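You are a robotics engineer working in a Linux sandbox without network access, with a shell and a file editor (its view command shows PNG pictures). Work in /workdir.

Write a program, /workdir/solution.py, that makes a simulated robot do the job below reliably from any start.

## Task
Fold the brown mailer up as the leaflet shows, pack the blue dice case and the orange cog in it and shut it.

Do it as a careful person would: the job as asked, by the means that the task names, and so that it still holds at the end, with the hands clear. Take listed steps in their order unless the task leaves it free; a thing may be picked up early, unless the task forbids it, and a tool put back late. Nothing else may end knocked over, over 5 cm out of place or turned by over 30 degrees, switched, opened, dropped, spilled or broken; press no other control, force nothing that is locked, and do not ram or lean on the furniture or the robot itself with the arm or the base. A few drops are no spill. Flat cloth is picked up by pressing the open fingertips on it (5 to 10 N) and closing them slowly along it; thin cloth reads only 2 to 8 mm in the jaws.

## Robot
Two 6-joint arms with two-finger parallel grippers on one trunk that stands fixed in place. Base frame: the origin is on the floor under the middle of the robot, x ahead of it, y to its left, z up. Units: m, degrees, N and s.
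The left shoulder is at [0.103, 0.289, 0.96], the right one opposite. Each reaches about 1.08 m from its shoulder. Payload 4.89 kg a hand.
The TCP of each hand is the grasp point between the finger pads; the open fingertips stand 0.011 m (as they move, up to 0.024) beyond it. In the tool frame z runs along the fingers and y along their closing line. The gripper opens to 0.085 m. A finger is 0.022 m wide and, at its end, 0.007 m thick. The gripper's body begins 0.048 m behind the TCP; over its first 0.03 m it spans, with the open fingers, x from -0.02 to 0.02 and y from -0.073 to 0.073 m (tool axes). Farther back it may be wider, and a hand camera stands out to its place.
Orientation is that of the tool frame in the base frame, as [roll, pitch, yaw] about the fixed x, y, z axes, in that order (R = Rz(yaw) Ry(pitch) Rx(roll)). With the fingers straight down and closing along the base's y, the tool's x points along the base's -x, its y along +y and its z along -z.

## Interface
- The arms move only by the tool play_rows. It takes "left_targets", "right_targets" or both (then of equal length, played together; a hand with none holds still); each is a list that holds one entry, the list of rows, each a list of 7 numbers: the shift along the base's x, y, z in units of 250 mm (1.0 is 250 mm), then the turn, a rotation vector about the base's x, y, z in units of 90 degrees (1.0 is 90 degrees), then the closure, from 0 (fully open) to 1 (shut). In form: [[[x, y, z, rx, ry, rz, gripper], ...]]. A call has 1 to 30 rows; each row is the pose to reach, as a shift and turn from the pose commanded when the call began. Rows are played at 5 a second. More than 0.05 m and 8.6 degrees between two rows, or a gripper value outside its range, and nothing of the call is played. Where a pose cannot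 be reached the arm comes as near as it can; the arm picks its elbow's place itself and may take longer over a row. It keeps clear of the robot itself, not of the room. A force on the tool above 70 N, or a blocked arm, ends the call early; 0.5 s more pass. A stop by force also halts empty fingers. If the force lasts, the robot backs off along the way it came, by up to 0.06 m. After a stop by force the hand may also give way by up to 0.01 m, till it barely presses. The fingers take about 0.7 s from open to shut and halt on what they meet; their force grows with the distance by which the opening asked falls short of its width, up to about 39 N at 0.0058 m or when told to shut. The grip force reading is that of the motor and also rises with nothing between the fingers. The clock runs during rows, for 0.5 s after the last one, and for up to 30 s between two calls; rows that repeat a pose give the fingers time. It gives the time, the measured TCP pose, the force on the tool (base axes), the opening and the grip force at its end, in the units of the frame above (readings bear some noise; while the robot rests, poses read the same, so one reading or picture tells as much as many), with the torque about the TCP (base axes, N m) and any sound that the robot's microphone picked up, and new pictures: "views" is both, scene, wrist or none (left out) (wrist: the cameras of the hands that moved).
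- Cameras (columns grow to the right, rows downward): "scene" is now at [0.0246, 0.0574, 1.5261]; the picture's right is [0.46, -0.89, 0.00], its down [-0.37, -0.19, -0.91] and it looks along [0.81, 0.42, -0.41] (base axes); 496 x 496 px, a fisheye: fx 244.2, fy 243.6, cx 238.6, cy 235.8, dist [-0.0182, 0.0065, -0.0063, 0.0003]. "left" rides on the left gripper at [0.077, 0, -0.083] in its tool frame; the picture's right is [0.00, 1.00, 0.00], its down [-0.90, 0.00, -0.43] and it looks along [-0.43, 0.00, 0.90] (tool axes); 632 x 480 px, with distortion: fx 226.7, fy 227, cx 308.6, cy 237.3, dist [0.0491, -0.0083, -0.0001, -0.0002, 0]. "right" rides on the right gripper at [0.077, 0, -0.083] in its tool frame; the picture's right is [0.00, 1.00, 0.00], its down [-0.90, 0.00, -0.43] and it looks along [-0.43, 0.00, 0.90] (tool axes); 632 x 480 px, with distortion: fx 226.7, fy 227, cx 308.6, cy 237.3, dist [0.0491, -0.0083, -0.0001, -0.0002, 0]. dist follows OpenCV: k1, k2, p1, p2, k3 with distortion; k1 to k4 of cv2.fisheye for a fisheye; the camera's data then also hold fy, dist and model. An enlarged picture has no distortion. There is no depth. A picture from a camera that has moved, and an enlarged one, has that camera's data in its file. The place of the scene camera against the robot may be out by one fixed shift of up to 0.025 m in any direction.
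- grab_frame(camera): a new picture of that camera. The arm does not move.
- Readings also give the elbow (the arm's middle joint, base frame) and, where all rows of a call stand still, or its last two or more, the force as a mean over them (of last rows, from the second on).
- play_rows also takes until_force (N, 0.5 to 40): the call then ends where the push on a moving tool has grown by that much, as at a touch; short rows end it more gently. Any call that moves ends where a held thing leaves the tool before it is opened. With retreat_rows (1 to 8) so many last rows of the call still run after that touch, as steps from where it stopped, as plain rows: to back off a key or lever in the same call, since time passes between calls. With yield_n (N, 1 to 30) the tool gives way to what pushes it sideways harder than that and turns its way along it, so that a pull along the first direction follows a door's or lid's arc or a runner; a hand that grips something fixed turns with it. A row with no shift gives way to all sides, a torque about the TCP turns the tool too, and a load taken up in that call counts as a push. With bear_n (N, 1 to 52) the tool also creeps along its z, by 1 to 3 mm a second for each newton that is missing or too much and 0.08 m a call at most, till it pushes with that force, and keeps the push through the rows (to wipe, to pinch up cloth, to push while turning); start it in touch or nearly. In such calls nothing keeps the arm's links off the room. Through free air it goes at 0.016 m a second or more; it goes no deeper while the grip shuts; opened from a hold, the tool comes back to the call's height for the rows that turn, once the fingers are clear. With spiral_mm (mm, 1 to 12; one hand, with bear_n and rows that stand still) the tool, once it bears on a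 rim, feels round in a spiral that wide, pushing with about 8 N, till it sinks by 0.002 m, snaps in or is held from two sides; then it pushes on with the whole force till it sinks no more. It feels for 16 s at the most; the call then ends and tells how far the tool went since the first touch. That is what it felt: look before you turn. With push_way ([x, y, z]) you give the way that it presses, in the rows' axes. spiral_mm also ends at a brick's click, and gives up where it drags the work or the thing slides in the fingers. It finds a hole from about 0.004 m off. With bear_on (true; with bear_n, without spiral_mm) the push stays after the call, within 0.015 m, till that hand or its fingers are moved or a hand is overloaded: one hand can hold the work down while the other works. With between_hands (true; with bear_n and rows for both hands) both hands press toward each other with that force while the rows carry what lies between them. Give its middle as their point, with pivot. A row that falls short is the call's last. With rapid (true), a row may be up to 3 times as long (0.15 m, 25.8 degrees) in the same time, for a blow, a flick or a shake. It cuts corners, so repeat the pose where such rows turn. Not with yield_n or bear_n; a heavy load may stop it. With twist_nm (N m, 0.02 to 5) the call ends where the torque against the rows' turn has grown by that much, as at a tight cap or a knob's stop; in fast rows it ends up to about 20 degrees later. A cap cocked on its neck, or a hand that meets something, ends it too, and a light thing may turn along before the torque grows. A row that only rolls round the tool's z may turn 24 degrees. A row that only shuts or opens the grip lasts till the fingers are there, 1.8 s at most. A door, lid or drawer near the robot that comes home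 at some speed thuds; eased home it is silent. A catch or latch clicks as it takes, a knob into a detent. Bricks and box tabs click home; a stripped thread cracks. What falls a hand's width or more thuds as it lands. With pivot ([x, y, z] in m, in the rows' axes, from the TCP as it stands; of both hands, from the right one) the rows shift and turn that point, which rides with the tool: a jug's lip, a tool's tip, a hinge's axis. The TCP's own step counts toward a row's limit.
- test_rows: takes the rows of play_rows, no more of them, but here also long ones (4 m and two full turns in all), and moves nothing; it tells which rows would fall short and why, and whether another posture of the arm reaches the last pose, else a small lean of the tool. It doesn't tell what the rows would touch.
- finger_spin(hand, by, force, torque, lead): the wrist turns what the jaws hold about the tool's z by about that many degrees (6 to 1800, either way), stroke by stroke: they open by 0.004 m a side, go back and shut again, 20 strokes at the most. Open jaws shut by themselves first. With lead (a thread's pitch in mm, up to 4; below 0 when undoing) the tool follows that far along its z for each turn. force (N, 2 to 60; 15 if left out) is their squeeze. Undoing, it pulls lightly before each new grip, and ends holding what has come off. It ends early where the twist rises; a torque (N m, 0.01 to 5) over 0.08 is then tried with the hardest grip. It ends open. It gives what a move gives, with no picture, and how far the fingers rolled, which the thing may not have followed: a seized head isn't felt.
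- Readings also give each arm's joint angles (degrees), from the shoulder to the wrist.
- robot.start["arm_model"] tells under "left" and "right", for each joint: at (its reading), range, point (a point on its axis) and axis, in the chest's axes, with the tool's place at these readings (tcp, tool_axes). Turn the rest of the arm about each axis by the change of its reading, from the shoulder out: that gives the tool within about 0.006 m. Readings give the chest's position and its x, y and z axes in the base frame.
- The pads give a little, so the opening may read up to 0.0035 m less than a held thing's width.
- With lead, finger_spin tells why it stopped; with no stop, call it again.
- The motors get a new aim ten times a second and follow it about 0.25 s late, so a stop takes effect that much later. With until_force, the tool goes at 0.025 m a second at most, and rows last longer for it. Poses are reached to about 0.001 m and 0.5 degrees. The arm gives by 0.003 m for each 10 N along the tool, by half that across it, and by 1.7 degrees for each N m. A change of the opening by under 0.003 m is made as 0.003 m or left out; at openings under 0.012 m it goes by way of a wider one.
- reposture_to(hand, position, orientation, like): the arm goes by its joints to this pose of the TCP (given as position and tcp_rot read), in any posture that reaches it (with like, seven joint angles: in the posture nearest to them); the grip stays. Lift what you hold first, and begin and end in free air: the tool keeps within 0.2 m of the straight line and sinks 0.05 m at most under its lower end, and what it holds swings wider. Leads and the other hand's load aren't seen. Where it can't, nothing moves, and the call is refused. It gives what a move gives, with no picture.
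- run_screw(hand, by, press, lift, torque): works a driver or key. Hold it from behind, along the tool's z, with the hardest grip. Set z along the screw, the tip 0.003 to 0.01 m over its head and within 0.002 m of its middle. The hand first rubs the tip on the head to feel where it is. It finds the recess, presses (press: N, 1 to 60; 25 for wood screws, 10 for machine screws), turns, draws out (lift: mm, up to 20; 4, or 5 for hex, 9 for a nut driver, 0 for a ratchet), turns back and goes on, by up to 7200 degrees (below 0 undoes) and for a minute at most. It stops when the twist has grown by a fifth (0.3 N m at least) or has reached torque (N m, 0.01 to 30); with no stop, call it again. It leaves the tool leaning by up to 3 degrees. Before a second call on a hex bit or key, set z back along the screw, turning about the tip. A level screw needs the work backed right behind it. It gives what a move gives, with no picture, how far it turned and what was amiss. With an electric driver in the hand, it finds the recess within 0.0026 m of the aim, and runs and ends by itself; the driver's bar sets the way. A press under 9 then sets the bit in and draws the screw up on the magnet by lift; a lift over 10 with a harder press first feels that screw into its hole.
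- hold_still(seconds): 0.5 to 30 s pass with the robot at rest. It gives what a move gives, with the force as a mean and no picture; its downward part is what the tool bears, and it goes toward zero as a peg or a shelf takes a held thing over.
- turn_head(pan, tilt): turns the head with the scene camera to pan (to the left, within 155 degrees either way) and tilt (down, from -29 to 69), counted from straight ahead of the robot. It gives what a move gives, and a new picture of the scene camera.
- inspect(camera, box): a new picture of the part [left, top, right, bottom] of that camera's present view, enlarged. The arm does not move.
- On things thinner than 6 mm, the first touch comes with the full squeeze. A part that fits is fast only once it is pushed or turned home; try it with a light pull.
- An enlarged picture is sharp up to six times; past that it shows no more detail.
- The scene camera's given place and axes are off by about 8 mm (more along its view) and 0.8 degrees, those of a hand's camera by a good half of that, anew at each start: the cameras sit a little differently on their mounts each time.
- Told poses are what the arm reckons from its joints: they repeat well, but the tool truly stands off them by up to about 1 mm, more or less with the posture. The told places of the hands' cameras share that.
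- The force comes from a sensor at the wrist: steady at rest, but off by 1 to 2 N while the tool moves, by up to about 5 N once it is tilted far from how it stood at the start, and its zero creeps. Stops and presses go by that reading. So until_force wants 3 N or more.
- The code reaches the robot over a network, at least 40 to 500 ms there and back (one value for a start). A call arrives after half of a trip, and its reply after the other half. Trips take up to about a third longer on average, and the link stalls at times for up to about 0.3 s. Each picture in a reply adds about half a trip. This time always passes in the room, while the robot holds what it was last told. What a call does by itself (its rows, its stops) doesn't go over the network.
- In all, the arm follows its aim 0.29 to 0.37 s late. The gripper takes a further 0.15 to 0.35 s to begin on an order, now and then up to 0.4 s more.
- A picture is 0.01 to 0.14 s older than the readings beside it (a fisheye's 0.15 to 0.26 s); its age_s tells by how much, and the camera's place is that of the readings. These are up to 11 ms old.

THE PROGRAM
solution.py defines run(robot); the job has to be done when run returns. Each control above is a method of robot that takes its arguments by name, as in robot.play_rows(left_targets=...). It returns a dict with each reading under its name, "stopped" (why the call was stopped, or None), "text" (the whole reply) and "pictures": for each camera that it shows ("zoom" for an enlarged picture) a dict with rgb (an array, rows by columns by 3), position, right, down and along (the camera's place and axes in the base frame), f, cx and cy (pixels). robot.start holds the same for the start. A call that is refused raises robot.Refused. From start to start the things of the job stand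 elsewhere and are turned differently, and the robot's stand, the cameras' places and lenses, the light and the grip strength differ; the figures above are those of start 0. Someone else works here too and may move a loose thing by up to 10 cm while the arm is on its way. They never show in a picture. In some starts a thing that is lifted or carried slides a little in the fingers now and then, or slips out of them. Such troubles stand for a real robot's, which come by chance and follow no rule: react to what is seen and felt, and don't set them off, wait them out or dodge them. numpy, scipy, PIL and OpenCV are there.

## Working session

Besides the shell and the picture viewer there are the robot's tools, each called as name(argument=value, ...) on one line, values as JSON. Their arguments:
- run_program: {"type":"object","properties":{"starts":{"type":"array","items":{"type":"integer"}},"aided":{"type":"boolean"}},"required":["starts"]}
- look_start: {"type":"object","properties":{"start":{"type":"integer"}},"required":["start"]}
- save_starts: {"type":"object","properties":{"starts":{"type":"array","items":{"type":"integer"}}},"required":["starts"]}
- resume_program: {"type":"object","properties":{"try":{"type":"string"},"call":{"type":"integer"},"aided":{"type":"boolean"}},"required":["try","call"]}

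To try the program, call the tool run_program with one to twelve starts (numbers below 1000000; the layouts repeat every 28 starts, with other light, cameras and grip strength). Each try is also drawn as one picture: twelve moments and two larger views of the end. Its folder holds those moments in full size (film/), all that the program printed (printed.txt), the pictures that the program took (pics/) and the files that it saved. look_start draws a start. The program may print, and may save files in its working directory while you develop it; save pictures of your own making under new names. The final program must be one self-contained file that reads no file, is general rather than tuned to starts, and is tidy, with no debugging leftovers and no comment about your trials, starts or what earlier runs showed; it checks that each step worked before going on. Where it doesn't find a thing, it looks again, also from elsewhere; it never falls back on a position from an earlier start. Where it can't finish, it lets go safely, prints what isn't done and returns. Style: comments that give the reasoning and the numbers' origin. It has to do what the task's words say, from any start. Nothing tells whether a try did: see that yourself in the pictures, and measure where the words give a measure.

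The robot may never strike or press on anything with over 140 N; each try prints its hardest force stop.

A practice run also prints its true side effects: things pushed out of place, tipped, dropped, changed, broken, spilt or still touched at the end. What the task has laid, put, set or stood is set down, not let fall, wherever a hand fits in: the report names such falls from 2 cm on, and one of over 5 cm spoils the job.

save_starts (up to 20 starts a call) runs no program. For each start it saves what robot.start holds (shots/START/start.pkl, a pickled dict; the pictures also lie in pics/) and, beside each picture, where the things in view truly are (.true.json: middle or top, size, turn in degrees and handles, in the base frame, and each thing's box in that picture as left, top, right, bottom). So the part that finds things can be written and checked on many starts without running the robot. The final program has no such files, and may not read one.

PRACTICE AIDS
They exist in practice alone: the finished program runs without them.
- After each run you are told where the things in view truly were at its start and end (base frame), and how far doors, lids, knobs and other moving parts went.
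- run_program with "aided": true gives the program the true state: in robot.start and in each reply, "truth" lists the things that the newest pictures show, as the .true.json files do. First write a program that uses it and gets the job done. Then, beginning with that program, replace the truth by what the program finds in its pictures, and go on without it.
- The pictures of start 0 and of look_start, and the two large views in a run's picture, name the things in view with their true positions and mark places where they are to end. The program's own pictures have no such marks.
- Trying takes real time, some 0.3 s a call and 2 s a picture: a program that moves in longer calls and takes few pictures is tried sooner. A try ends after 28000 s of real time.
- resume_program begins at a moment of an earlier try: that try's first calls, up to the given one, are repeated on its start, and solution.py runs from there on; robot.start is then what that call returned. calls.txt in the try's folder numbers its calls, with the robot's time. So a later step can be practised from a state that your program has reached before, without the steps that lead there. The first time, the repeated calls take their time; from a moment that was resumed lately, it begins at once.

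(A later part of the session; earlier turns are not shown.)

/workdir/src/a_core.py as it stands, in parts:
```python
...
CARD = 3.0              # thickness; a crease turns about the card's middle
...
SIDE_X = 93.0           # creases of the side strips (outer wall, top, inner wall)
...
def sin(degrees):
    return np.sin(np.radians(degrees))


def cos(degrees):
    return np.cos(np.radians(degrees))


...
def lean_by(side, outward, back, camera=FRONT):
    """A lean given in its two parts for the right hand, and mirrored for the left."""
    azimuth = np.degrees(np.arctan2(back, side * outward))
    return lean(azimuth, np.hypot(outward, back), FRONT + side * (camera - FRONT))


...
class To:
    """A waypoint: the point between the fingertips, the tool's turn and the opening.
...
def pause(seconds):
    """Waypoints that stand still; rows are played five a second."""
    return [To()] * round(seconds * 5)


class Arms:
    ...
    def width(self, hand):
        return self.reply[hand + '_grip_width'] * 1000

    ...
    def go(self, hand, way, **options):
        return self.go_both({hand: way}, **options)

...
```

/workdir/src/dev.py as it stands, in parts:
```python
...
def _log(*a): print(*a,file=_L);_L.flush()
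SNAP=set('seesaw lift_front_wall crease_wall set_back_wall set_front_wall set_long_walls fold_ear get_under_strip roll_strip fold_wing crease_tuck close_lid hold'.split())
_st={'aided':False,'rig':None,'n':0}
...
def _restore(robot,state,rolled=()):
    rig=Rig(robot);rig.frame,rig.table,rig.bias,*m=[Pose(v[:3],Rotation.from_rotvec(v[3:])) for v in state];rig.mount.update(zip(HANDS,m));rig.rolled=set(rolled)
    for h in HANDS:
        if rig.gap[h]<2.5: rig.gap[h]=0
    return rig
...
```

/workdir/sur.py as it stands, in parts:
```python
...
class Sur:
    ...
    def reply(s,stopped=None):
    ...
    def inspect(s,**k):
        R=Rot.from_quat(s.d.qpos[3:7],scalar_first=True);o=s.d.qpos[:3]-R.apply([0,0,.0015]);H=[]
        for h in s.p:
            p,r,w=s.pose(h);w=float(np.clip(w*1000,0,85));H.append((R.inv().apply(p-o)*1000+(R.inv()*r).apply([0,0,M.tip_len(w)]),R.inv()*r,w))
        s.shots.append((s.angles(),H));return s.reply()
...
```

```bash
cd /workdir; cat src/a_core.py; cat /tmp/x2.py; cat mk.sh
```

```text
"""Fold a die-cut mailer, pack a dice case and a cog in it, and shut it.

Lengths are in mm, angles in degrees, forces in N. Most moves are written in the
mailer's frame: the origin lies on the table under the middle of its floor, X runs
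along the long walls, Y from the front wall to the lid, Z up. The mailer is first
turned with its front wall to the robot, so that X is the robot's right and each
hand has one end of it to itself.

Three facts shape the folding:
- 3 mm card cannot be picked off the table. So the long walls are started at the
  table's edge, and the side strips by tipping the mailer up.
- A crease keeps only about 0.6 of the angle it was bent to, a little more after
  some seconds under load. What has to stand upright is bent to about 160 degrees.
- The mailer weighs next to nothing, so one hand holds it while the other folds.
"""
import re

import cv2
import numpy as np
from scipy.spatial.transform import Rotation

# ---------------------------------------------------------------- the things

TABLE_HEIGHT = 740.0    # a standard table; good enough to look, then set by touch

# The mailer's measures, taken from enlarged pictures of the flat blank.
CARD = 3.0              # thickness; a crease turns about the card's middle
WALL_Y = 54.0           # creases of the front and the back wall
WALL_HEIGHT = 63.0
EAR_X = 90.0            # creases of the four ears
SIDE_X = 93.0           # creases of the side strips (outer wall, top, inner wall)
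WING_X = 82.0           # creases of the lid's wings
LID_LENGTH = 104.4
TUCK_LENGTH = 56.0
NOTCH = (138.0, 55.5)   # the hollow corner between an ear and a side strip

STRIP_OUTLINE = [(145, -55.5), (156, -55.5), (157, -51), (223.5, -48), (223.5, -38),
                 (225, -36), (225, -20), (223.5, -18), (223.5, 18), (225, 20), (225, 36),
                 (223.5, 38), (223.5, 48), (157, 51)]
HALF_OUTLINE = ([(12, -116.7), (90, -116.7), (91, -114), (113, -112.5), (138, -99.5),
                 (138, -55.5)] + STRIP_OUTLINE +
                [(156, 55.5), (138, 55.5), (138, 99.5), (113, 112.5), (104, 125), (118, 137),
                 (127, 148), (135.5, 163), (135.5, 195), (82, 213.5), (77, 221.4), (77, 258),
                 (74.5, 267), (68, 274.5), (58, 277.3), (0, 277.3)])


class Trouble(Exception):
    """A step did not work."""


# ------------------------------------------------------------------ geometry

def sin(degrees):
    return np.sin(np.radians(degrees))


def cos(degrees):
    return np.cos(np.radians(degrees))


def wrap(angle, period=360):
    return (angle + period / 2) % period - period / 2


def about(axis, angle):
    return Rotation.from_euler(axis, angle, degrees=True)


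def vec(*values):
    return np.array(values, float)


class Pose:
    """A frame: its origin and its turn. Calling it maps points out of it."""

    def __init__(self, origin=(0, 0, 0), turn=None):
        self.origin = np.array(origin, float)
        self.turn = Rotation.identity() if turn is None else turn

    def __call__(self, points):
        return np.asarray(points, float) @ self.turn.as_matrix().T + self.origin

    def __mul__(self, other):
        return Pose(self(other.origin), self.turn * other.turn)

    def inv(self):
        return Pose(-self.turn.inv().apply(self.origin), self.turn.inv())

    @property
    def yaw(self):
        x, y, _ = self.turn.apply([1, 0, 0])
        return np.degrees(np.arctan2(y, x))

    def toward(self, goal, share):
        swing = (goal.turn * self.turn.inv()).as_rotvec()
        return Pose(self.origin + (goal.origin - self.origin) * share,
                    Rotation.from_rotvec(swing * share) * self.turn)

    def near(self, other, distance, angle):
        return (np.linalg.norm(self.origin - other.origin) < distance
                and abs(wrap(self.yaw - other.yaw)) < angle)


def level(x, y, yaw=0.0, z=0.0):
    return Pose((x, y, z), about('z', yaw))


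# --------------------------------------------------------------- the grippers

HANDS = ('left', 'right')
OTHER = {'left': 'right', 'right': 'left'}
SIDE = {'left': -1, 'right': 1}     # the sign of X at a hand's end of the mailer
OPEN = 85.0
FINGER_HALF_WIDTH = 11.0
FINGER_THICKNESS = 7.5
ARM_GIVE = 0.45                     # mm that the loaded arm gives for each N
FRONT = -90                         # the azimuth that points to the robot


def tip_length(gap):
    """From the TCP to the fingertips, which swing on 57.5 mm links: 11 mm open, 24 shut."""
    return np.sqrt(57.5 ** 2 - (37 - (OPEN - gap) / 2) ** 2) - 33


def lean(azimuth=0, angle=0, camera=FRONT):
    """Fingers down with the hand's camera toward `camera`, then leaned toward `azimuth`."""
    down = about('z', camera) * about('x', 180)
    axis = vec(-sin(azimuth), cos(azimuth), 0)
    return Rotation.from_rotvec(np.radians(angle) * axis) * down


def lean_by(side, outward, back, camera=FRONT):
    """A lean given in its two parts for the right hand, and mirrored for the left."""
    azimuth = np.degrees(np.arctan2(back, side * outward))
    return lean(azimuth, np.hypot(outward, back), FRONT + side * (camera - FRONT))


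def bulge(turn, direction):
    """How far the shut fingertips stand out from their middle in a direction."""
    x, y, _ = np.abs(turn.inv().apply(direction))
    return FINGER_HALF_WIDTH * x + FINGER_THICKNESS * y


DOWN = lean()


class To:
    """A waypoint: the point between the fingertips, the tool's turn and the opening.

    What is left out stays as it was. With `by`, a point of the fingers (tool axes,
    from the tips' middle) goes to the place instead.
    """

    def __init__(self, tip=None, turn=None, gap=None, by=None):
        self.tip = None if tip is None else np.array(tip, float)
        self.turn = turn
        self.gap = gap
        if by is not None:
            self.tip -= turn.apply(by)

    def shifted(self, x, y, z):
        return To(self.tip + (x, y, z), self.turn, self.gap)

    def after(self, last):
        tip, gap = self.tip, last.gap if self.gap is None else self.gap
        if tip is None:
            # Jaws open later than the arm moves, so it does not follow the receding tips.
            recede = max(0, tip_length(last.gap) - tip_length(gap))
            tip = last.tip - last.turn.apply([0, 0, recede])
        return To(tip, last.turn if self.turn is None else self.turn, gap)

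    def toward(self, goal, share):
        pose = Pose(self.tip, self.turn).toward(Pose(goal.tip, goal.turn), share)
        return To(pose.origin, pose.turn, self.gap + (goal.gap - self.gap) * share)

    @property
    def tcp(self):
        return Pose(self.tip - self.turn.apply([0, 0, tip_length(self.gap)]), self.turn)


def pause(seconds):
    """Waypoints that stand still; rows are played five a second."""
    return [To()] * round(seconds * 5)


class Arms:
    """Moves the fingertips along waypoints that are given in `frame`."""

    MAX_ROWS = 30
    MAX_TURN = 7.0      # a row may turn 8.6 degrees

    def __init__(self, robot):
        self.robot = robot
        self.reply = robot.start
        self.frame = Pose()
        self.heard = ''
        self.aim = {hand: self.measured(hand) for hand in HANDS}
        self.gap = {hand: min(OPEN, self.width(hand)) for hand in HANDS}

    def measured(self, hand):
        turn = Rotation.from_euler('xyz', self.reply[hand + '_tcp_rot'], degrees=True)
        return Pose(np.array(self.reply[hand + '_position']) * 1000, turn)

    def width(self, hand):
        return self.reply[hand + '_grip_width'] * 1000

    def force(self, hand):
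        return self.frame.turn.inv().apply(self.reply[hand + '_contact_force'])

    def _as_waypoint(self, hand, tcp):
        pose = self.frame.inv() * tcp
        return To(pose((0, 0, tip_length(self.gap[hand]))), pose.turn, self.gap[hand])

    def at(self, hand):
        """Where the fingertips are."""
        return self._as_waypoint(hand, self.measured(hand))

    def aimed_at(self, hand):
        """Where the fingertips were last sent."""
        return self._as_waypoint(hand, self.aim[hand])

    def wait(self, seconds):
        self.reply = self.robot.hold_still(seconds=seconds)

    def go(self, hand, way, **options):
        return self.go_both({hand: way}, **options)

    def go_both(self, ways, step=30, carrying=False, **options):
        """Play the ways together. Returns 'touch' or 'slip' if that ended them early."""
        rows = self._rows(ways, step)
        while rows:
            stop, played = self._play(rows[:self.MAX_ROWS], options)
            # A flap that springs out from between the open jaws also counts as lost.
            if stop == 'touch' or (stop == 'slip' and carrying):
                return stop
            rows = rows[played:]
        return None

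    def bear_down(self, hand, force):
        """Press straight down, and keep pressing till the hand is moved."""
        self.go(hand, pause(1.4), bear_n=force, push_way=[0, 0, -1], bear_on=True)

    def come_free(self, hand, way, **options):
        """Leave a hold. The aim, only guessed under load, is known again in free air."""
        self.go(hand, way, **options)
        self.aim[hand] = self.measured(hand)

    def _rows(self, ways, step):
        """Cut the ways into rows of at most `step` mm: {hand: (TCP pose, opening)} each."""
        rows = []
        now = {hand: self.aimed_at(hand) for hand in ways}
        stride = np.zeros((len(ways), 3))
        for i in range(max(map(len, ways.values()))):
            goal = {hand: (way[i] if i < len(way) else To()).after(now[hand])
                    for hand, way in ways.items()}
            need = [np.linalg.norm(goal[hand].tip - now[hand].tip) / step for hand in ways]
            need += [np.degrees((goal[hand].turn * now[hand].turn.inv()).magnitude())
                     / self.MAX_TURN for hand in ways]
            count = max(1, int(np.ceil(max(need) - 1e-6)))
            # The arm lags by up to two rows and would cut a fast corner, so it waits there.
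            last, stride = stride, np.array([goal[h].tip - now[h].tip for h in ways]) / count
            jolt = np.minimum(*np.linalg.norm([last, stride - last], axis=-1)).max()
            rows += rows[-1:] * int(jolt // 14)
            for k in range(1, count + 1):
                row = {}
                for hand in ways:
                    to = now[hand].toward(goal[hand], k / count)
                    row[hand] = (self.frame * to.tcp, to.gap)
                rows.append(row)
            now = goal
        return rows

    def _play(self, rows, options):
        """One call of play_rows. Returns why it stopped and how many rows are done."""
        targets = {}
        for hand in rows[0]:
            start = self.aim[hand]
            targets[hand + '_targets'] = [[
                [*((pose.origin - start.origin) / 250).tolist(),
                 *((pose.turn * start.turn.inv()).as_rotvec() / (np.pi / 2)).tolist(),
                 float(np.clip(1 - gap / OPEN, 0, 1))]
                for pose, gap in (row[hand] for row in rows)]]
        self.reply = self.robot.play_rows(**targets, **options)
        text, stopped = self.reply['text'], self.reply['stopped']
        self.heard += ' '.join(re.findall(r'heard:(.*)', text))

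        stop_row = re.search(r'stopped in row (\d+)', text)
        played = int(stop_row.group(1)) if stopped and stop_row else len(rows)
        touched = bool(stopped) and 'as much as was asked' in text
        for hand, (pose, gap) in rows[played - 1].items():
            now, load = self.measured(hand), np.array(self.reply[hand + '_contact_force'])
            self.gap[hand] = gap
            if touched:     # the aim stays on the row's line
                before = rows[played - 2][hand][0] if played > 1 else self.aim[hand]
                line = pose.origin - before.origin
                share = (now.origin - pose.origin) @ line / max(line @ line, 1e-9)
                self.aim[hand] = Pose(pose.origin + share * line, pose.turn)
            elif stopped:
                self.aim[hand] = now
            elif 'bear_n' in options:
                self.aim[hand] = Pose(now.origin - ARM_GIVE * load, now.turn)
            elif np.linalg.norm(now.origin - pose.origin) > 15 + ARM_GIVE * np.linalg.norm(load):
                self.aim[hand] = now
                raise Trouble(f'the {hand} hand does not reach its place')
            else:
                # Rows count from the last aim, so an error in it would stay for good.
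                # In free air it is drawn toward where the hand is, which scatters a little.
                self.aim[hand] = pose.toward(now, 0.35 if np.linalg.norm(load) < 2 else 0)
        if not stopped:
            return None, played
        if 'held thing' in text:
            return 'slip', max(1, played - 1)
        if touched:
            return 'touch', played
        raise Trouble(f'a move was stopped: {stopped}')


def drag(rig,hand,pose,thing,goal,force):
    spot=np.clip(pose.origin[:2],(-48,-14),(48,4))
    on=To((*spot,CARD+thing.height),lean(FRONT,GRIP_LEAN),0)
    rig.go(hand,[on.shifted(0,0,90)]+pause(0.6)+[on.shifted(0,0,8)])
    rig.go(hand,[on.shifted(0,0,-6)],step=3,until_force=force)
    now=rig.aimed_at(hand)
    d=np.array(goal)-pose.origin[:2]
    rig.go(hand,[now.shifted(*d,0)],step=4,bear_n=force,push_way=[0,0,-1])
    rig.come_free(hand,[rig.aimed_at(hand).shifted(0,0,90)])
    rig.stand_aside([hand]);rig.locate_raised()
    return look_inside(rig,hand,thing)
def experiment(robot):
    rig=_restore(robot,[[630.25, 2.67, 739.61, 0.0, 0.0, -1.551695], [509.86, 0.0, 739.61, 0.0, 0.0, -1.566018], [5.97, 35.47, -19.22, 0.011575, 0.005707, -0.010568], [2.43, -1.29, -2.27, 0.001042, -0.008391, 0.004829], [0.62, -1.92, 0.25, -0.007436, 0.003786, -0.004863]],HANDS)
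    _st['rig']=rig
    for thing,hand,goals in((CASE,'right',[(60,-12),(48,0)]),(COG,'left',[(-50,-22),(-30,0)])):
        p=look_inside(rig,hand,thing)
        for g in goals:
            p=drag(rig,hand,p,thing,g,5);_log('RESULT',g,_p(p))
        rig.stand_aside()
#!/bin/bash
# ./mk.sh            final program;   ./mk.sh dev [extra.py]   with the logging wrapper
cd /workdir; cat src/a_core.py src/b_vision.py src/c_rig.py src/d_fold.py src/e_shut.py > solution.py
if [ "$1" = dev ]; then cat src/dev.py $2 >> solution.py; fi
python3 -m py_compile solution.py
```

```bash
cd /workdir; cat src/c_rig.py
```

```text
# ------------------------------------------------------- arms and eyes together

class Rig(Arms):
    """The arms with the cameras. `frame` is the mailer's, `table` the table's.

    The head stays still after the first look. The flat blank then serves as a
    calibration target, after which all three cameras are good to 1 or 2 mm.
    """

    def __init__(self, robot):
        super().__init__(robot)
        self.frame = self.table = level(450, 0, FRONT, TABLE_HEIGHT)    # till they are seen
        self.bias = Pose()          # the error of the head's camera
        self.mount = dict.fromkeys(HANDS, Pose())   # that of a hand's, in its tool frame
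        self.rolled = set()         # the ends whose side wall is locked
        self.wide = robot.turn_head(pan=0, tilt=50)['pictures']['scene']

    def base_to(self, pose, tip, turn, gap):
        """A waypoint that is given in another frame."""
        local = self.frame.inv() * pose
        return To(local(tip), local.turn * turn, gap)

    def stand_aside(self, hands=HANDS):
        """Up and out to the shoulders' line, where the arms hide nothing of the work."""
        ways = {}
        for hand in hands:
            now = self.aimed_at(hand)
            ways[hand] = [now.shifted(0, 0, max(0, 110 - now.tip[2])),
                          self.base_to(level(0, 0, FRONT, TABLE_HEIGHT),
                                       (SIDE[hand] * 460, 450, 290), DOWN, now.gap)]
        self.go_both(ways, step=45)

    def head_view(self, corners):
        """An enlarged picture from the head that holds these points."""
        u, v = View(self.wide, self.bias).pixels(corners.reshape(-1, 3))
        rows, columns, _ = self.wide['rgb'].shape
        box = [max(0, u.min()), max(0, v.min()), min(columns, u.max()), min(rows, v.max())]
        reply = self.robot.inspect(camera='scene', box=[int(b) for b in box])
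        return View(reply['pictures']['zoom'], self.bias)

    def table_view(self):
        return self.head_view(self.table(plane((-620, 0, 620), (-140, 620), 0)))

    def mailer_view(self, reach=290):
        return self.head_view(self.frame(plane((-reach, reach), (-reach, reach), 0)))

    def hand_view(self, hand):
        self.wait(0.5)      # a picture is a little older than its readings
        tool = self.measured(hand)
        return View(self.robot.grab_frame(camera=hand)['pictures'][hand],
                    tool * self.mount[hand] * tool.inv())

    def wider_looks(self, hands):
        """Views from the head with these hands out of the way, then from the hands."""
        self.stand_aside(hands)
        yield self.mailer_view(400)
        for hand in hands:
            self.go(hand, [To((SIDE[hand] * 220, -20, 300), DOWN)], step=45)
            view = self.hand_view(hand)
            self.stand_aside([hand])
            yield view

    def locate(self, model, holder=None):
        """Set `frame` to where the mailer is now; it slides easily, and may have been moved."""
        pose = fit_mailer(self.mailer_view(290 if model is FLAT_BLANK else 240), model, self.frame)
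        views = self.wider_looks([hand for hand in HANDS if hand != holder])
        while pose is None:
            view = next(views, None)
            if view is None:
                raise Trouble('the mailer is not to be seen')
            pose = fit_mailer(view, model, search_mailer(view, model, self.frame))
        self.frame = pose

    def locate_raised(self, holder=None):
        self.locate(raised_mailer(self.rolled), holder)

    def sees_through(self, points):
        """Whether table shows behind these points, so that no flap is there."""
        colours = self.mailer_view().colours(self.frame(points))
        return is_table(colours).sum() > is_card(colours).sum()

    def can_reach(self, ways):
        targets = {}
        for hand, to in ways.items():
            tcp, start = self.frame * to.tcp, self.aim[hand]
            targets[hand + '_targets'] = [[[
                *((tcp.origin - start.origin) / 250).tolist(),
                *((tcp.turn * start.turn.inv()).as_rotvec() / (np.pi / 2)).tolist(), 1.0]]]
        return 'fall short' not in self.robot.test_rows(**targets)['text']


def attempts(count, failure):
    """Yields so many times, then gives up."""
    yield from range(count)
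    raise Trouble(failure)


# ---------------------------------------------------------- finding the blank

def seen_blank(view, guess):
    """The flat blank near a guess, tilted and raised as the camera's error makes it seem."""
    return fit_mailer(view, FLAT_BLANK, search_mailer(view, FLAT_BLANK, guess), may_tilt=True)


def look_down(rig, hand):
    """Two looks at the blank with the wrist turned opposite ways: (tool, picture, pose) each."""
    across = rig.table.inv()(rig.frame.origin)[0]
    rig.mount[hand] = Pose()
    looks = []
    for camera in (FRONT - 90, FRONT + 90):
        spot = (across / 2, 140, 330)
        way = [rig.base_to(rig.table, spot, turn, 0) for turn in (DOWN, lean(camera=camera))]
        rig.go(hand, way if looks else way[1:], step=45)
        view = rig.hand_view(hand)
        looks.append((rig.measured(hand), view.picture, seen_blank(view, rig.frame)))
    rig.stand_aside([hand])
    return looks


def calibrate(rig):
    """Measure the blank and the table's edge, and take the error out of all cameras.

    A hand camera's error turns with the wrist, so it drops out of the mean of two opposite
    looks. Returns False unless both hands and the head agree on the blank.
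    """
    looks = {hand: look_down(rig, hand) for hand in HANDS}
    if not all(seen for hand in HANDS for _, _, seen in looks[hand]):
        return False
    left, right = (one[2].toward(other[2], 0.5) for one, other in looks.values())
    middle = left.toward(right, 0.5)
    blank = level(*middle.origin[:2], middle.yaw, rig.table.origin[2])
    rig.frame = blank
    by_head = seen_blank(rig.mailer_view(330), blank)
    if (by_head is None or np.linalg.norm((left.origin - right.origin)[:2]) > 6
            or not by_head.near(blank, 60, 4)):
        return False

    # From above the table's edge is a clean line; the head also sees its front face.
    edges_seen = []
    for hand in HANDS:
        mounts = []
        for tool, picture, seen in looks[hand]:
            bias = seen * blank.inv()
            mounts.append(tool.inv() * bias * tool)
            edges_seen.append(find_table(View(picture, bias), blank.origin[2]))
        rig.mount[hand] = mounts[0].toward(mounts[1], 0.5)
    edges_seen = sorted(filter(None, edges_seen), key=lambda edge: edge.origin[0])
    if len(edges_seen) < 2 or not edges_seen[0].near(edges_seen[-1], 8, 2):
        return False
    rig.table = edges_seen[0].toward(edges_seen[-1], 0.5)
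    rig.bias = rig.bias * by_head * blank.inv()
    return True


def survey(rig):
    """Find the table and the blank: roughly with the head, then with the hands' cameras."""
    for attempt in attempts(4, 'the flat mailer is not to be seen'):
        rig.stand_aside()
        view = rig.head_view(level(0, 0, FRONT, TABLE_HEIGHT)(
            plane((-560 - 60 * attempt, 0, 560 + 60 * attempt), (230, 1150), 0)))
        rig.table = find_table(view, rig.table.origin[2]) or rig.table
        rig.frame = search_mailer(view, FLAT_BLANK, rig.table * level(0, 260), 340,
                                  range(0, 360, 4))
        if calibrate(rig):
            return


# ------------------------------------------------------- carrying the two things

GRIP_HEIGHT = 7.0   # of the fingertips over a thing's base: the pads cover its upper 11 mm
GRIP_LEAN = 10      # toward the camera; in the box this keeps the hand off the upright lid
SQUEEZE = 6.0       # asked opening below the width; 5.8 mm gives the full force


def seek(rig, thing):
    """Find a thing on the table: with the head, else with the hands from several places."""
    xs, ys = np.arange(-700.0, 700, 2), np.arange(-10.0, 700, 2)
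    pose = find_thing(rig.table_view(), thing, rig.table, xs, ys)
    if pose is None:
        rig.stand_aside()
        pose = find_thing(rig.table_view(), thing, rig.table, xs, ys)
    for across in (400, 130):
        for hand in HANDS:
            if pose is None:
                spot = (SIDE[hand] * across, 190, 320)
                rig.go(hand, [rig.base_to(rig.table, spot, DOWN, OPEN)], step=45)
                pose = find_thing(rig.hand_view(hand), thing, rig.table, xs, ys)
                rig.stand_aside([hand])
    if pose is None:
        raise Trouble(f'{thing.name} is not to be seen')
    return pose


def grip_pose(rig, thing, pose):
    """The frame of a grip, in which the jaws close along X and the camera is toward -Y."""
    swing = 0 if thing.round else wrap(pose.yaw - rig.table.yaw + 90, 180)
    return Pose(pose.origin, about('z', rig.table.yaw + swing))


def holding(rig, hand, thing):
    """The pads give, so a held thing reads up to 3.5 mm narrow; empty jaws read 6 less."""
    return thing.width - 4.8 < rig.width(hand) < thing.width + 4


def grip_lean(rig, hand, grip):
    """The least lean that reaches a grip; each degree adds 4 mm to the arm's reach."""
    for angle in (GRIP_LEAN, 18, 26):
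        turn = lean(FRONT, angle)
        if rig.can_reach({hand: rig.base_to(grip, (0, 10, 115), turn, OPEN)}):
            break
    return turn


def pick(rig, thing):
    """Take a thing off the table. Returns the hand that holds it, and its lean."""
    span = np.arange(-170.0, 170)
    for _ in attempts(5, f'{thing.name} could not be picked up'):
        grip = grip_pose(rig, thing, seek(rig, thing))
        hand = 'right' if rig.table.inv()(grip.origin)[0] > 0 else 'left'
        # Look again from just above, till the thing is seen right under the hand.
        for _ in range(4):
            turn = grip_lean(rig, hand, grip)
            over = rig.base_to(grip, (0, -10, 75), turn, OPEN)
            rig.go(hand, [over.shifted(0, 0, 40), over], step=45)
            pose = find_thing(rig.hand_view(hand), thing, grip, span, span)
            if pose is None:
                break
            before, grip = grip, grip_pose(rig, thing, pose)
            if grip.near(before, 15, 15):
                break
        if pose is not None:
            down = rig.base_to(grip, (0, 0, GRIP_HEIGHT), turn, OPEN)
            rig.go(hand, [down.shifted(0, 0, 30)])
            if not rig.go(hand, [down], step=5, until_force=8):
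                rig.go(hand, [To(gap=thing.width - SQUEEZE)] + pause(0.8))
                if holding(rig, hand, thing):
                    return hand, turn
        let_go(rig, hand, OPEN)
        rig.stand_aside([hand])


def let_go(rig, hand, gap, rise=90):
    """Open the jaws and go straight up."""
    rig.go(hand, [To(gap=gap)] + pause(0.8))
    rig.go(hand, [rig.aimed_at(hand).shifted(0, 0, rise)])


def carry(rig, hand, thing, way):
    """Returns whether the thing is still in the jaws afterwards."""
    return not rig.go(hand, way, step=25, carrying=True) and holding(rig, hand, thing)


def set_down(rig, hand, place):
    """Lower by feel, since the thing may have slid in the jaws. Returns whether it landed."""
    return bool(rig.go(hand, [place.shifted(0, 0, -8)], step=3, until_force=5, carrying=True))


def clear_space(rig):
    """Put the two things out where neither the blank nor a leaning hand will come."""
    for _ in attempts(8, 'no room could be made for the folding'):
        rig.locate(FLAT_BLANK)
        outline = (rig.table.inv() * rig.frame)(silhouette(FLAT_BLANK, np.zeros(3))[0])
        # A hand that leans 50 degrees at a strip's end is low out to 380 mm.
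        limit = {side: max(410, (side * outline[:, 0]).max() + 30) for side in (-1, 1)}
        places = {thing: rig.table.inv()(seek(rig, thing).origin) for thing in (CASE, COG)}
        sides = {thing: 1 if place[0] > 0 else -1 for thing, place in places.items()}
        in_way = [thing for thing in places if abs(places[thing][0]) < limit[sides[thing]]]
        if not in_way:
            return
        thing = in_way[0]
        other = places[COG if thing is CASE else CASE]
        across = sides[thing] * (limit[sides[thing]] + 35)
        depth = next(y for y in (230, 90, 370) if np.hypot(other[0] - across, other[1] - y) > 130)
        hand, turn = pick(rig, thing)
        found_at = rig.aimed_at(hand)
        spot = rig.base_to(rig.table, (across, depth, GRIP_HEIGHT), turn, None)
        # It stays low, but has to pass over the other thing if that is on its side.
        lift = 28 if sides[CASE] == sides[COG] else 12
        for place in (spot, found_at):      # back again if there is no table under the spot
            way = [To((*rig.aimed_at(hand).tip[:2], GRIP_HEIGHT + lift)), place.shifted(0, 0, lift)]
            if not carry(rig, hand, thing, way) or set_down(rig, hand, place):
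                break
        let_go(rig, hand, OPEN)
        rig.stand_aside([hand])


# ---------------------------------------------------------- turning the blank

DIAGONAL = np.degrees(np.arctan2(NOTCH[1], NOTCH[0]))
MAX_SKEW = 90 - DIAGONAL    # of the line between the hands; a half turn then takes two grips
NOTCH_ROOM = 13.0   # between a fingertip that comes down and the card
AT_EDGE = 57.0      # from the table's edge to the floor's middle: the front wall overhangs
WORK_DEPTH = 117.0  # the same once the long walls stand: everything rests on the table


def turning_spot(rig, angle):
    """Near the table's edge, so that the lid sweeps no farther in than 440 mm, but with
    both fingertips over the table."""
    return rig.table * level(0, np.interp(abs(angle), (0, 90, 180), (156, 172, 205)), angle)


def notch_tips(rig, slant, swing):
    """For each hand, a function (clearance, z) that puts its tip in a notch of the blank.

    slant = 1 or -1 chooses the diagonal. The tips are square to the blank, and turned
    so that the wrists stay near their middle while the blank turns by `swing`.
    """
    angle = wrap(rig.frame.yaw - rig.table.yaw)
    turn = lean(camera=FRONT - 90 * round((angle + swing / 2) / 90))
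    size = vec(bulge(turn, (1, 0, 0)), bulge(turn, (0, 1, 0)))
    right_end = np.sign(cos(angle + slant * DIAGONAL))

    def tip(signs):
        return lambda clearance, z: To((*signs * (NOTCH + size + clearance), z), turn, 0)

    return {hand: tip(SIDE[hand] * right_end * vec(1, slant)) for hand in HANDS}


def slide_blank(rig, tips, path):
    """Catch the blank between two fingertips in opposite notches, and move it along.

    Pressing on it would slip, but this holds it by its shape, and also centres it.
    """
    def both(clearance, heights, **options):
        rig.go_both({hand: [tips[hand](clearance, heights[hand])] for hand in HANDS}, **options)

    both(NOTCH_ROOM, dict.fromkeys(HANDS, 9))
    touch = {}
    for hand in HANDS:
        if rig.go(hand, [tips[hand](NOTCH_ROOM, -7)], step=3, until_force=5):
            touch[hand] = rig.at(hand).tip[2]
    if not touch:
        raise Trouble('the table is not felt beside the blank')
    # The tips brush the table, so that they can't ride up on the card. One that is out
    # past the table's edge stays just above it.
    table = min(touch.values())
    depth = {hand: min(touch.get(hand, np.inf), table + 1.3) - 0.8 for hand in HANDS}
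    # They close along X first, or one could catch at the step in the strip's edge.
    for clearance in (NOTCH_ROOM, (2, NOTCH_ROOM), 0.4):
        both(clearance, depth, step=6)
    grip = {hand: tips[hand](0.4, depth[hand]) for hand in HANDS}
    # Rubber that is dragged can dig in. The move then ends where it has got to.
    rig.go_both({hand: [rig.base_to(pose, grip[hand].tip, grip[hand].turn, 0) for pose in path]
                 for hand in HANDS}, step=14, until_force=15)
    middle = rig.frame(np.mean([rig.aimed_at(hand).tip for hand in HANDS], axis=0))
    swing = rig.aimed_at('left').turn * grip['left'].turn.inv()
    rig.table.origin[2] += np.mean([min(z, table + 1.3) for z in touch.values()])
    rig.frame = level(*middle[:2], rig.frame.yaw + Pose(turn=swing).yaw, rig.table.origin[2])
    both(5, dict.fromkeys(HANDS, 1))
    both(8, dict.fromkeys(HANDS, 60))


def hover(rig, tips):
    """Bring the tips over the notches. Returns whether the blank has stayed meanwhile."""
    rig.go_both({hand: [tips[hand](NOTCH_ROOM, z) for z in (110, 60)] for hand in HANDS}, step=45)
    expected = rig.frame
    rig.locate(FLAT_BLANK)
    return rig.frame.near(expected, 8, 3)


def turn_once(rig):
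    """One grip's worth of turning toward the robot."""
    angle = wrap(rig.frame.yaw - rig.table.yaw)
    way = -1 if angle > 0 else 1
    choices = []
    for slant in (1, -1):
        skew = wrap(angle + slant * DIAGONAL, 180)
        if abs(skew) < MAX_SKEW + 4:
            swing = way * np.clip(MAX_SKEW - way * skew, 0, abs(angle))
            choices.append((-round(abs(swing)), abs(skew), slant, swing))
    for _, _, slant, swing in sorted(choices):
        tips = notch_tips(rig, slant, swing)
        if rig.can_reach({hand: tips[hand](NOTCH_ROOM + 8, 60) for hand in HANDS}):
            break
    else:
        raise Trouble('the blank is out of reach')
    if hover(rig, tips):
        slide_blank(rig, tips, [turning_spot(rig, angle + swing * share)
                                for share in np.linspace(0, 1, 2 + int(abs(swing) / 6))])


def square_up(rig):
    """Turn the blank with its front wall to the robot, and calibrate once more on it there."""
    for _ in attempts(7, 'the blank could not be turned'):
        turn_once(rig)
        rig.stand_aside()
        rig.locate(FLAT_BLANK)
        if rig.frame.near(turning_spot(rig, 0), 15, 4) and calibrate(rig):
            return


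def push_to_edge(rig, depth):
    """Slide the flat blank out till the front wall's crease lies over the table's edge."""
    for _ in attempts(5, 'the blank could not be slid to the edge'):
        rig.locate(FLAT_BLANK)
        across = rig.table.inv()(rig.frame.origin)[0]
        # The crease's ends, 90 mm out, shift by 3 mm for 2 degrees.
        if abs(across) < 20 and rig.frame.near(rig.table * level(across, depth), 3, 2):
            return
        tips = notch_tips(rig, 1, 0)
        if hover(rig, tips):
            slide_blank(rig, tips, [rig.table * level(0, depth)])
        rig.stand_aside()
```

```bash
cd /workdir; cat src/e_shut.py; ls runs/041_start55 ; sed -n 222,238p runs/041_start55/calls.txt | cut -c1-250
```

```text
# -------------------------------------------------------------------- packing

HAND_Y = -4.0       # where the gripper fits between the front wall and the upright lid
CARRY_HEIGHT = 88.0     # of the fingertips: what they hold clears the walls by 15 mm
ROOM_X = 76.0       # the lid's wings come down at 78 mm
ROOM_Y = 46.0       # and its tuck at 49 mm


def look_inside(rig, hand, thing):
    """The pose of a thing in the mailer, in the mailer's frame, or None. The hand's camera
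    stands over the middle, where the walls hide nothing; only shut jaws fit before the lid."""
    side = SIDE[hand]
    rig.go(hand, [To(gap=0)] + pause(0.6)
           + [To((-side * 60, -12, 125), lean(camera=90 - 90 * side))], step=45)
    pose = find_thing(rig.hand_view(hand), thing, rig.frame,
                      np.arange(-95.0, 95), np.arange(-60.0, 60), CARD)
    return None if pose is None else rig.frame.inv() * pose


def give_way(rig, thing):
    """If a thing has dropped beside the mailer, slide that off to let the open jaws in."""
    rig.locate_raised()
    x, y, _ = rig.frame.inv()(seek(rig, thing).origin)
    if abs(x) < 180 and abs(y) < 130:
        hand = 'left' if x > 0 else 'right'
        hold(rig, hand, height=38, move_to=rig.frame * level(x - np.copysign(200, x), 0))
        release(rig, hand)
        rig.stand_aside()


def lower_into(rig, hand, thing, x):
    """Take the held thing over the wall and down on the floor, unless it slips out first."""
    side = SIDE[hand]
    # It is carried low, and rises over the wall only at the end.
    way = [rig.aimed_at(hand).shifted(0, 0, 15)]
    for _ in attempts(3, f'{thing.name} does not go down into the mailer'):
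        if not carry(rig, hand, thing, way + [To((side * 210, HAND_Y, 22), lean(FRONT, GRIP_LEAN))]):
            return
        rig.locate_raised(hand)
        way = [To((side * 170, HAND_Y, CARRY_HEIGHT))]
        if not carry(rig, hand, thing, way + [To((x, HAND_Y, CARRY_HEIGHT))]):
            return
        # It may have slid in the jaws.
        held = find_thing(rig.hand_view(hand), thing, rig.frame, np.arange(-95.0, 95),
                          np.arange(-70.0, 60), CARRY_HEIGHT - GRIP_HEIGHT)
        slid = 0 if held is None else rig.frame.inv()(held.origin)[1] - HAND_Y
        place = To((x, HAND_Y + np.clip(-slid, -8, 6), CARD + GRIP_HEIGHT))
        above = To((*place.tip[:2], CARRY_HEIGHT))
        stop = rig.go(hand, [above, place.shifted(0, 0, 25)], step=5, until_force=8, carrying=True)
        if stop == 'slip' or (stop is None and set_down(rig, hand, place)):
            return
        way.insert(0, above)


def put_in(rig, thing, x):
    """Set a thing down in the mailer, at X = x. Returns the hand and where the thing lies."""
    for _ in attempts(5, f'{thing.name} could not be put in'):
        give_way(rig, thing)
        hand, _ = pick(rig, thing)
        lower_into(rig, hand, thing, x)
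        let_go(rig, hand, thing.width + 6, rise=max(0, 110 - rig.at(hand).tip[2]))
        pose = look_inside(rig, hand, thing)
        if pose is not None:
            return hand, pose
        rig.stand_aside()


def half_extent(thing, pose):
    """Half of what a thing takes up along the mailer's X and Y."""
    if thing.round:
        return vec(thing.length, thing.width) / 2
    c, s = abs(cos(pose.yaw)), abs(sin(pose.yaw))
    return vec(thing.length * c + thing.width * s, thing.length * s + thing.width * c) / 2


def stow(rig, hand, thing, pose, side, slack):
    """Draw a thing along the floor, with a fingertip on its top, till it lies clear of where
    the wings and the tuck will come and within `slack` of the end `side`."""
    for _ in attempts(5, f'{thing.name} could not be moved into place in the mailer'):
        (x, y, _), (half_x, half_y) = pose.origin, half_extent(thing, pose)
        if abs(x) + half_x < ROOM_X < side * x + half_x + slack and y - half_y > -ROOM_Y:
            rig.stand_aside([hand])
            return
        # The shut gripper fits within 48 mm of the middle.
        reachable = ((-48, -14), (48, 4))
        start = np.clip((x, y), *reachable)
        end = np.clip(start + (side * (ROOM_X - 6 - half_x) - x, -y), *reachable)
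        on_top = To((*start, CARD + thing.height), lean(FRONT, GRIP_LEAN), 0)
        rig.go(hand, [on_top.shifted(0, 0, 90), on_top.shifted(0, 0, 40)])
        if rig.go(hand, [on_top.shifted(0, 0, -6)], step=4, until_force=5):
            rig.go(hand, [rig.aimed_at(hand).shifted(*(end - start), 0)], step=4, bear_n=5,
                   push_way=[0, 0, -1])
        rig.come_free(hand, [To((*rig.at(hand).tip[:2], 110))])
        rig.stand_aside([hand])
        rig.locate_raised()
        pose = look_inside(rig, hand, thing)
        if pose is None:
            raise Trouble(f'{thing.name} is no longer to be seen in the mailer')


def pack(rig):
    """The open gripper fits only near the box's middle. So the case is put there and drawn
    to an end, which makes room for the cog."""
    hand, pose = put_in(rig, CASE, 0)
    side = np.sign(pose.origin[0]) if abs(pose.origin[0]) > 10 else SIDE[hand]
    stow(rig, hand, CASE, pose, side, slack=11)
    hand, pose = put_in(rig, COG, -side * 17)
    stow(rig, hand, COG, pose, -side, slack=2 * ROOM_X)


# -------------------------------------------------------------------- the lid

LID_HINGE = vec(0, WALL_Y, CARD / 2 + WALL_HEIGHT)


def fold_wing(rig, hand):
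    """Sweep a wing of the upright lid in to 168 degrees, after which it rests at about 90."""
    side = SIDE[hand]

    def on_wing(angle, clear=0):
        outward = vec(side * sin(angle), cos(angle), 0)
        along = vec(side * cos(angle), -sin(angle), 0)
        turn = lean_by(side, 45, np.interp(angle, (0, 40, 120, 160), (12, 0, 0, -8)))
        off = CARD / 2 + clear + bulge(turn, outward)
        return To(vec(side * WING_X, WALL_Y, 90) + 30 * along + off * outward, turn, 0)

    start = on_wing(0, 10)
    rig.go(hand, [To((side * 200, 40, 150), start.turn, 0), start.shifted(side * 70, 0, 30), start],
           step=45)
    rig.go(hand, [on_wing(angle) for angle in (*range(0, 91, 15), *range(100, 169, 17))]
           + pause(3.6), step=12)
    rig.go(hand, [on_wing(angle) for angle in (140, 115, 90, 70)]
           + [on_wing(70).shifted(side * 70, 0, 50), To((side * 230, -20, 170))], step=20)


def fold_wings(rig):
    for hand in HANDS:
        holder = OTHER[hand]
        rig.locate_raised()
        hold(rig, holder, height=38, move_to=rig.table * level(0, WORK_DEPTH))
        xs, zs = np.meshgrid(SIDE[hand] * np.arange(108.0, 128, 3), np.arange(112.0, 140, 3))
        for _ in attempts(3, f'the {hand} wing of the lid could not be folded'):
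            rig.locate_raised(holder)
            fold_wing(rig, hand)
            if rig.sees_through(np.stack([xs, np.full(xs.shape, WALL_Y), zs], axis=-1)):
                break
        release(rig, holder)


def lid_point(lid, radius):
    """On the outside of the lid, which is `lid` degrees from upright."""
    return LID_HINGE + (0, CARD / 2 * cos(lid) - radius * sin(lid),
                        CARD / 2 * sin(lid) + radius * cos(lid))


def tuck_point(lid, tuck, radius):
    """On the outside of the tuck, which is bent `tuck` degrees against the lid."""
    crease = LID_HINGE + (0, -LID_LENGTH * sin(lid), LID_LENGTH * cos(lid))
    return crease + lid_point(lid + tuck, radius) - LID_HINGE


def hold_end(rig, hand):
    """Stand one finger on a side wall's top, out of the lid's way."""
    side, gap = SIDE[hand], 30
    on_top = To((side * 91, 5, 72), lean_by(side, 42, 0), gap, by=(0, side * gap / 2, 0))
    rig.go(hand, [on_top.shifted(side * 30, 0, 48), on_top], step=45)
    rig.bear_down(hand, 30)


def crease_tuck(rig, hand):
    """A push on the tuck's face would only tip the lid. A push down on its rim buckles the
    crease instead. The jaws stand askew, to meet the rim over 35 mm of Y. Returns whether
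    the tuck went down under them: it pushes back with about 4 N."""
    side = SIDE[hand]

    def on_rim(lid, tuck, above=0):
        return To(tuck_point(lid, tuck, TUCK_LENGTH) + (0, 0, above),
                  lean(camera=FRONT + side * 30), 20)

    rig.go(hand, [To((side * 170, 20, 250), on_rim(0, 0).turn, 20), on_rim(0, 0, 25),
                  on_rim(0, 0, 4)], step=45)
    rig.go(hand, [on_rim(0, 0, -3), on_rim(4, 1.5, -3.5), on_rim(8, 4, -3.5)], step=5)
    rig.go(hand, [on_rim(10, 10, -8), on_rim(11, 20, -7), on_rim(12, 35, -5)], step=4)
    rig.go(hand, [on_rim(13, 50, -3), on_rim(14, 65, -3), on_rim(15, 76, -3)] + pause(2.4), step=8)
    loaded = rig.force(hand)
    rig.go(hand, [on_rim(10, 60), on_rim(5, 35, 10), on_rim(3, 30, 25)] + pause(0.6), step=15)
    return (loaded - rig.force(hand))[2] > 1.5


def close_lid(rig, hand):
    """The open jaws straddle lid and tuck, and so set both angles: the tuck has to be bent
    past 105 degrees when its rim passes the front wall. The rear finger presses the lid home."""
    gap, radius = 62, 34

    def jaws(point, forward, finger):
        """The front (-1) or the rear (1) pad's lower edge on a point."""
        return To(point - finger * gap / 2 * vec(0, cos(forward), sin(forward)),
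                  lean(FRONT, forward, 90 - 90 * SIDE[hand]), gap)

    def astride(lid, tuck):
        if lid + tuck < 90:     # the tuck still points up, so the tip's front edge touches
            return jaws(tuck_point(lid, tuck, radius + FINGER_THICKNESS)
                        + (0, FINGER_THICKNESS, 0), 0, -1)
        # The lean at which the rear finger just meets the lid.
        depth = radius * sin(tuck) + CARD / 2 * (1 - cos(tuck))
        return jaws(tuck_point(lid, tuck, radius),
                    max(0, lid - np.degrees(np.arccos(depth / gap))), -1)

    def on_lid(lid, at=58):
        return jaws(lid_point(lid, at), 11, 1)

    start = astride(2, 45)
    rig.go(hand, [start.shifted(0, 0, 45), start.shifted(0, 0, 12), start], step=12)
    stages = ((10, 50), (15, 60), (17, 72), (18, 85), (20, 100), (35, 107), (48, 111), (54, 113),
              (60, 113), (64, 112), (68, 110))
    rig.go(hand, [astride(*stage) for stage in stages] + pause(0.4), step=8)
    # The tuck is in. Sliding forward takes the front finger out over the front wall.
    rig.go(hand, [on_lid(70, 48), on_lid(72)], step=5)
    rig.go(hand, [on_lid(lid) for lid in (77, 82, 86, 90, 93, 96)] + pause(2), step=4)
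    rig.go(hand, [on_lid(80), on_lid(80).shifted(0, 0, 70), To((SIDE[hand] * 230, -20, 200))])


def lid_is_down(rig, hand):
    """Seen along the box, a lid that is up by 8 degrees, or a tuck that has come down
    outside, shows where there should be bare table."""
    side, toward_end = SIDE[hand], 90 - 90 * SIDE[hand]
    rig.go(hand, [To((side * 150, -40, 160), lean(toward_end, 30, toward_end), OPEN)], step=45)
    view = rig.hand_view(hand)
    over_lid = plane(-side * np.arange(74.0, 83, 2), np.arange(-46.0, -30, 2), 80)
    before_wall = plane(np.arange(-20.0, 20, 4), np.arange(-74.0, -66, 2), 22)
    return all(is_card(view.colours(rig.frame(spot))).mean() < 0.3
               for spot in (over_lid, before_wall))


def shut(rig):
    fold_wings(rig)
    rig.locate_raised()
    hold_end(rig, 'left')
    for _ in attempts(3, 'the tuck could not be creased'):
        rig.locate_raised('left')
        if crease_tuck(rig, 'right'):
            break
        rig.stand_aside(['right'])
    close_lid(rig, 'right')
    leaving = rig.at('left')
    rig.come_free('left', [leaving.shifted(0, 0, 10), leaving.shifted(-60, 0, 80)])
    rig.stand_aside(['left'])
    rig.locate_raised()
    if not lid_is_down(rig, 'right'):
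        raise Trouble('the lid does not stay shut')


# -------------------------------------------------------------------- the job

def fold(rig):
    survey(rig)
    clear_space(rig)
    square_up(rig)
    start_long_walls(rig)
    set_long_walls(rig)
    fold_ears(rig)
    fold_sides(rig)


def withdraw(rig):
    """Set down or let go of whatever is held, and take both hands clear."""
    for hand in HANDS:
        rig.aim[hand] = rig.measured(hand)
        if any(holding(rig, hand, thing) for thing in (CASE, COG)):
            set_down(rig, hand, To((*rig.at(hand).tip[:2], GRIP_HEIGHT)))
        let_go(rig, hand, min(OPEN, rig.width(hand) + 12), rise=60)
    rig.stand_aside()


def run(robot):
    rig = Rig(robot)
    to_do = [('folding the mailer', fold), ('packing it', pack), ('shutting it', shut)]
    try:
        while to_do:
            to_do[0][1](rig)
            to_do.pop(0)
        rig.stand_aside()
        print('The mailer is folded, packed and shut.')
    except (Trouble, robot.Refused) as trouble:
        print(f'Stopped, because {trouble}. Not done: {", ".join(name for name, _ in to_do)}.')
        try:
            withdraw(rig)
        except (Trouble, robot.Refused) as trouble:
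            print(f'The hands could not be taken clear: {trouble}.')
calls.txt
film
film.png
log.txt
pics
printed.txt
solution.py
222 378.8 s inspect
223 380.9 s play_rows
224 380.9 s inspect
225 384.4 s play_rows
226 384.5 s inspect
227 388.4 s play_rows
228 388.5 s inspect
229 393.3 s play_rows
230 393.3 s inspect
231 395.2 s play_rows
232 395.3 s inspect
233 397.2 s play_rows
234 397.3 s inspect
235 399.2 s play_rows
236 399.2 s inspect
237 401.6 s play_rows
238 401.6 s inspect
```

```bash
cd /workdir; grep -E "== fold_side" runs/041_start55/log.txt; grep -A3 -E "^(227|229) " runs/041_start55/log.txt | cut -c1-260; grep -A4 -E "^(224|228) " runs/041_start50/log.txt | cut -c1-260; ls runs/041_start55/pics | tail -22
```

```text
== fold_side ('left',) after call 213 STATE [[628.77, 0.61, 739.51, 0.0, 0.0, -1.555431], [510.69, 0.0, 739.51, 0.0, 0.0, -1.569313], [0.92, 2.3, -8.68, 0.006903, 7.3e-05, 0.00547], [-2.24, 1.54, -1.53, -0.009699, 0.000366, 0.003043], [2.56, -2.74, 0.81, -0.003504, 0.00714, -0.003052]]
227 roll_strip:1285 t=388  | l [-77.8, -9.6, 24.9] F[1.0, -1.0, 1.8] w35.3
     # BW=86 FW=90 LBE=92 LFE=92 LIW=47 LOW=90 LWT=99 RBE=93 RFE=92 mailer[-0.0, -2.0, 1.0]/-0
229 roll_strip:1289 t=393  | l [-90.9, -9.4, 11.5] F[2.5, -1.4, 5.2] w13.3
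     # BW=87 FW=90 LBE=90 LFE=91 LIW=109 LOW=90 LWT=69 RBE=93 RFE=92 mailer[-0.0, -2.0, 1.0]/-0
231 roll_strip:1292 t=395  | l [-89.0, -10.1, 80.2] F[0.6, -0.8, 0.2] w29.9
     # BW=87 FW=90 LBE=90 LFE=90 LIW=109 LOW=90 LWT=70 RBE=93 RFE=92 mailer[-0.0, -2.0, 2.0]/-0
224 roll_strip:1285 t=405  | l [-78.5, -10.0, 25.4] F[1.3, -0.2, 1.5] w32.7
     # BW=85 FW=90 LBE=89 LFE=90 LIW=56 LOW=90 LWT=94 RBE=93 RFE=92 mailer[2.0, -0.0, 1.0]/-0
   ! ['stopped in row 9 (left hand): the held thing left the tool; the commanded pose is now the measured one']
   ! ['stopped in row 12 (left hand): the held thing left the tool; the commanded pose is now the measured one']
228 roll_strip:1289 t=413  | l [-90.9, -10.2, 9.3] F[2.1, 1.5, -0.8] w11.7
     # BW=85 FW=90 LBE=90 LFE=90 LIW=104 LOW=90 LWT=77 RBE=93 RFE=92 mailer[2.0, -0.0, 2.0]/-0
230 roll_strip:1292 t=415  | l [-89.8, -10.3, 80.6] F[-0.3, 0.4, 0.1] w29.7
     # BW=85 FW=90 LBE=90 LFE=90 LIW=102 LOW=90 LWT=77 RBE=93 RFE=92 mailer[2.0, -0.0, 2.0]/-0
232 roll_strip:1293 t=417  | l [-89.6, -10.0, 71.0] F[-0.0, 0.5, 0.7] w0.0
256_zoom.json
256_zoom.png
259_zoom.json
259_zoom.png
261_zoom.json
261_zoom.png
263_zoom.json
263_zoom.png
265_zoom.json
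265_zoom.png
267_zoom.json
267_zoom.png
269_zoom.json
269_zoom.png
271_zoom.json
271_zoom.png
274_zoom.json
274_zoom.png
277_zoom.json
277_zoom.png
278_zoom.json
278_zoom.png
```

```bash
cd /workdir; cat > /tmp/x3.py <<'EOF'

def experiment(robot):
    rig=_restore(robot,[[629.7, 0.5, 739.51, 0.0, 0.0, -1.5621], [510.69, 0.0, 739.51, 0.0, 0.0, -1.569313], [0.92, 2.3, -8.68, 0.006903, 7.3e-05, 0.00547], [-2.24, 1.54, -1.53, -0.009699, 0.000366, 0.003043], [2.56, -2.74, 0.81, -0.003504, 0.00714, -0.003052]])
    _st['rig']=rig;_st['aided']=True
    SNAP.add('experiment')
    hand='left';side=-1;y=-10;outside=SIDE_X+CARD/2
    _log('grasp',rig.reply['left_grasp_force'],rig.width(hand))
    def squeeze(inward, x, z):
        gap = (outside - x + 37 * sin(inward)) / cos(inward)
        return To((side * (x + gap / 2 * cos(inward)), y, z + gap / 2 * sin(inward)),
                  lean_by(side, -inward, 0), gap)
    rig.gap[hand]=squeeze(5,86.5,9).gap
    rig.robot.inspect(camera='left',box=[150,100,470,400])
    for st in ((5,86.5,9),(5,86.5,7.5),(8,85,12),(5,87.5,12),(5,89.5,12),(5,89.5,10.5),(5,89.5,9)):
        rig.go(hand,[squeeze(*st)]+pause(0.6),step=2)
        _log('  st',st,'grasp',rig.reply['left_grasp_force'],rig.heard)
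EOF
./mk.sh dev /tmp/x3.py
```

```text
(no output)
```

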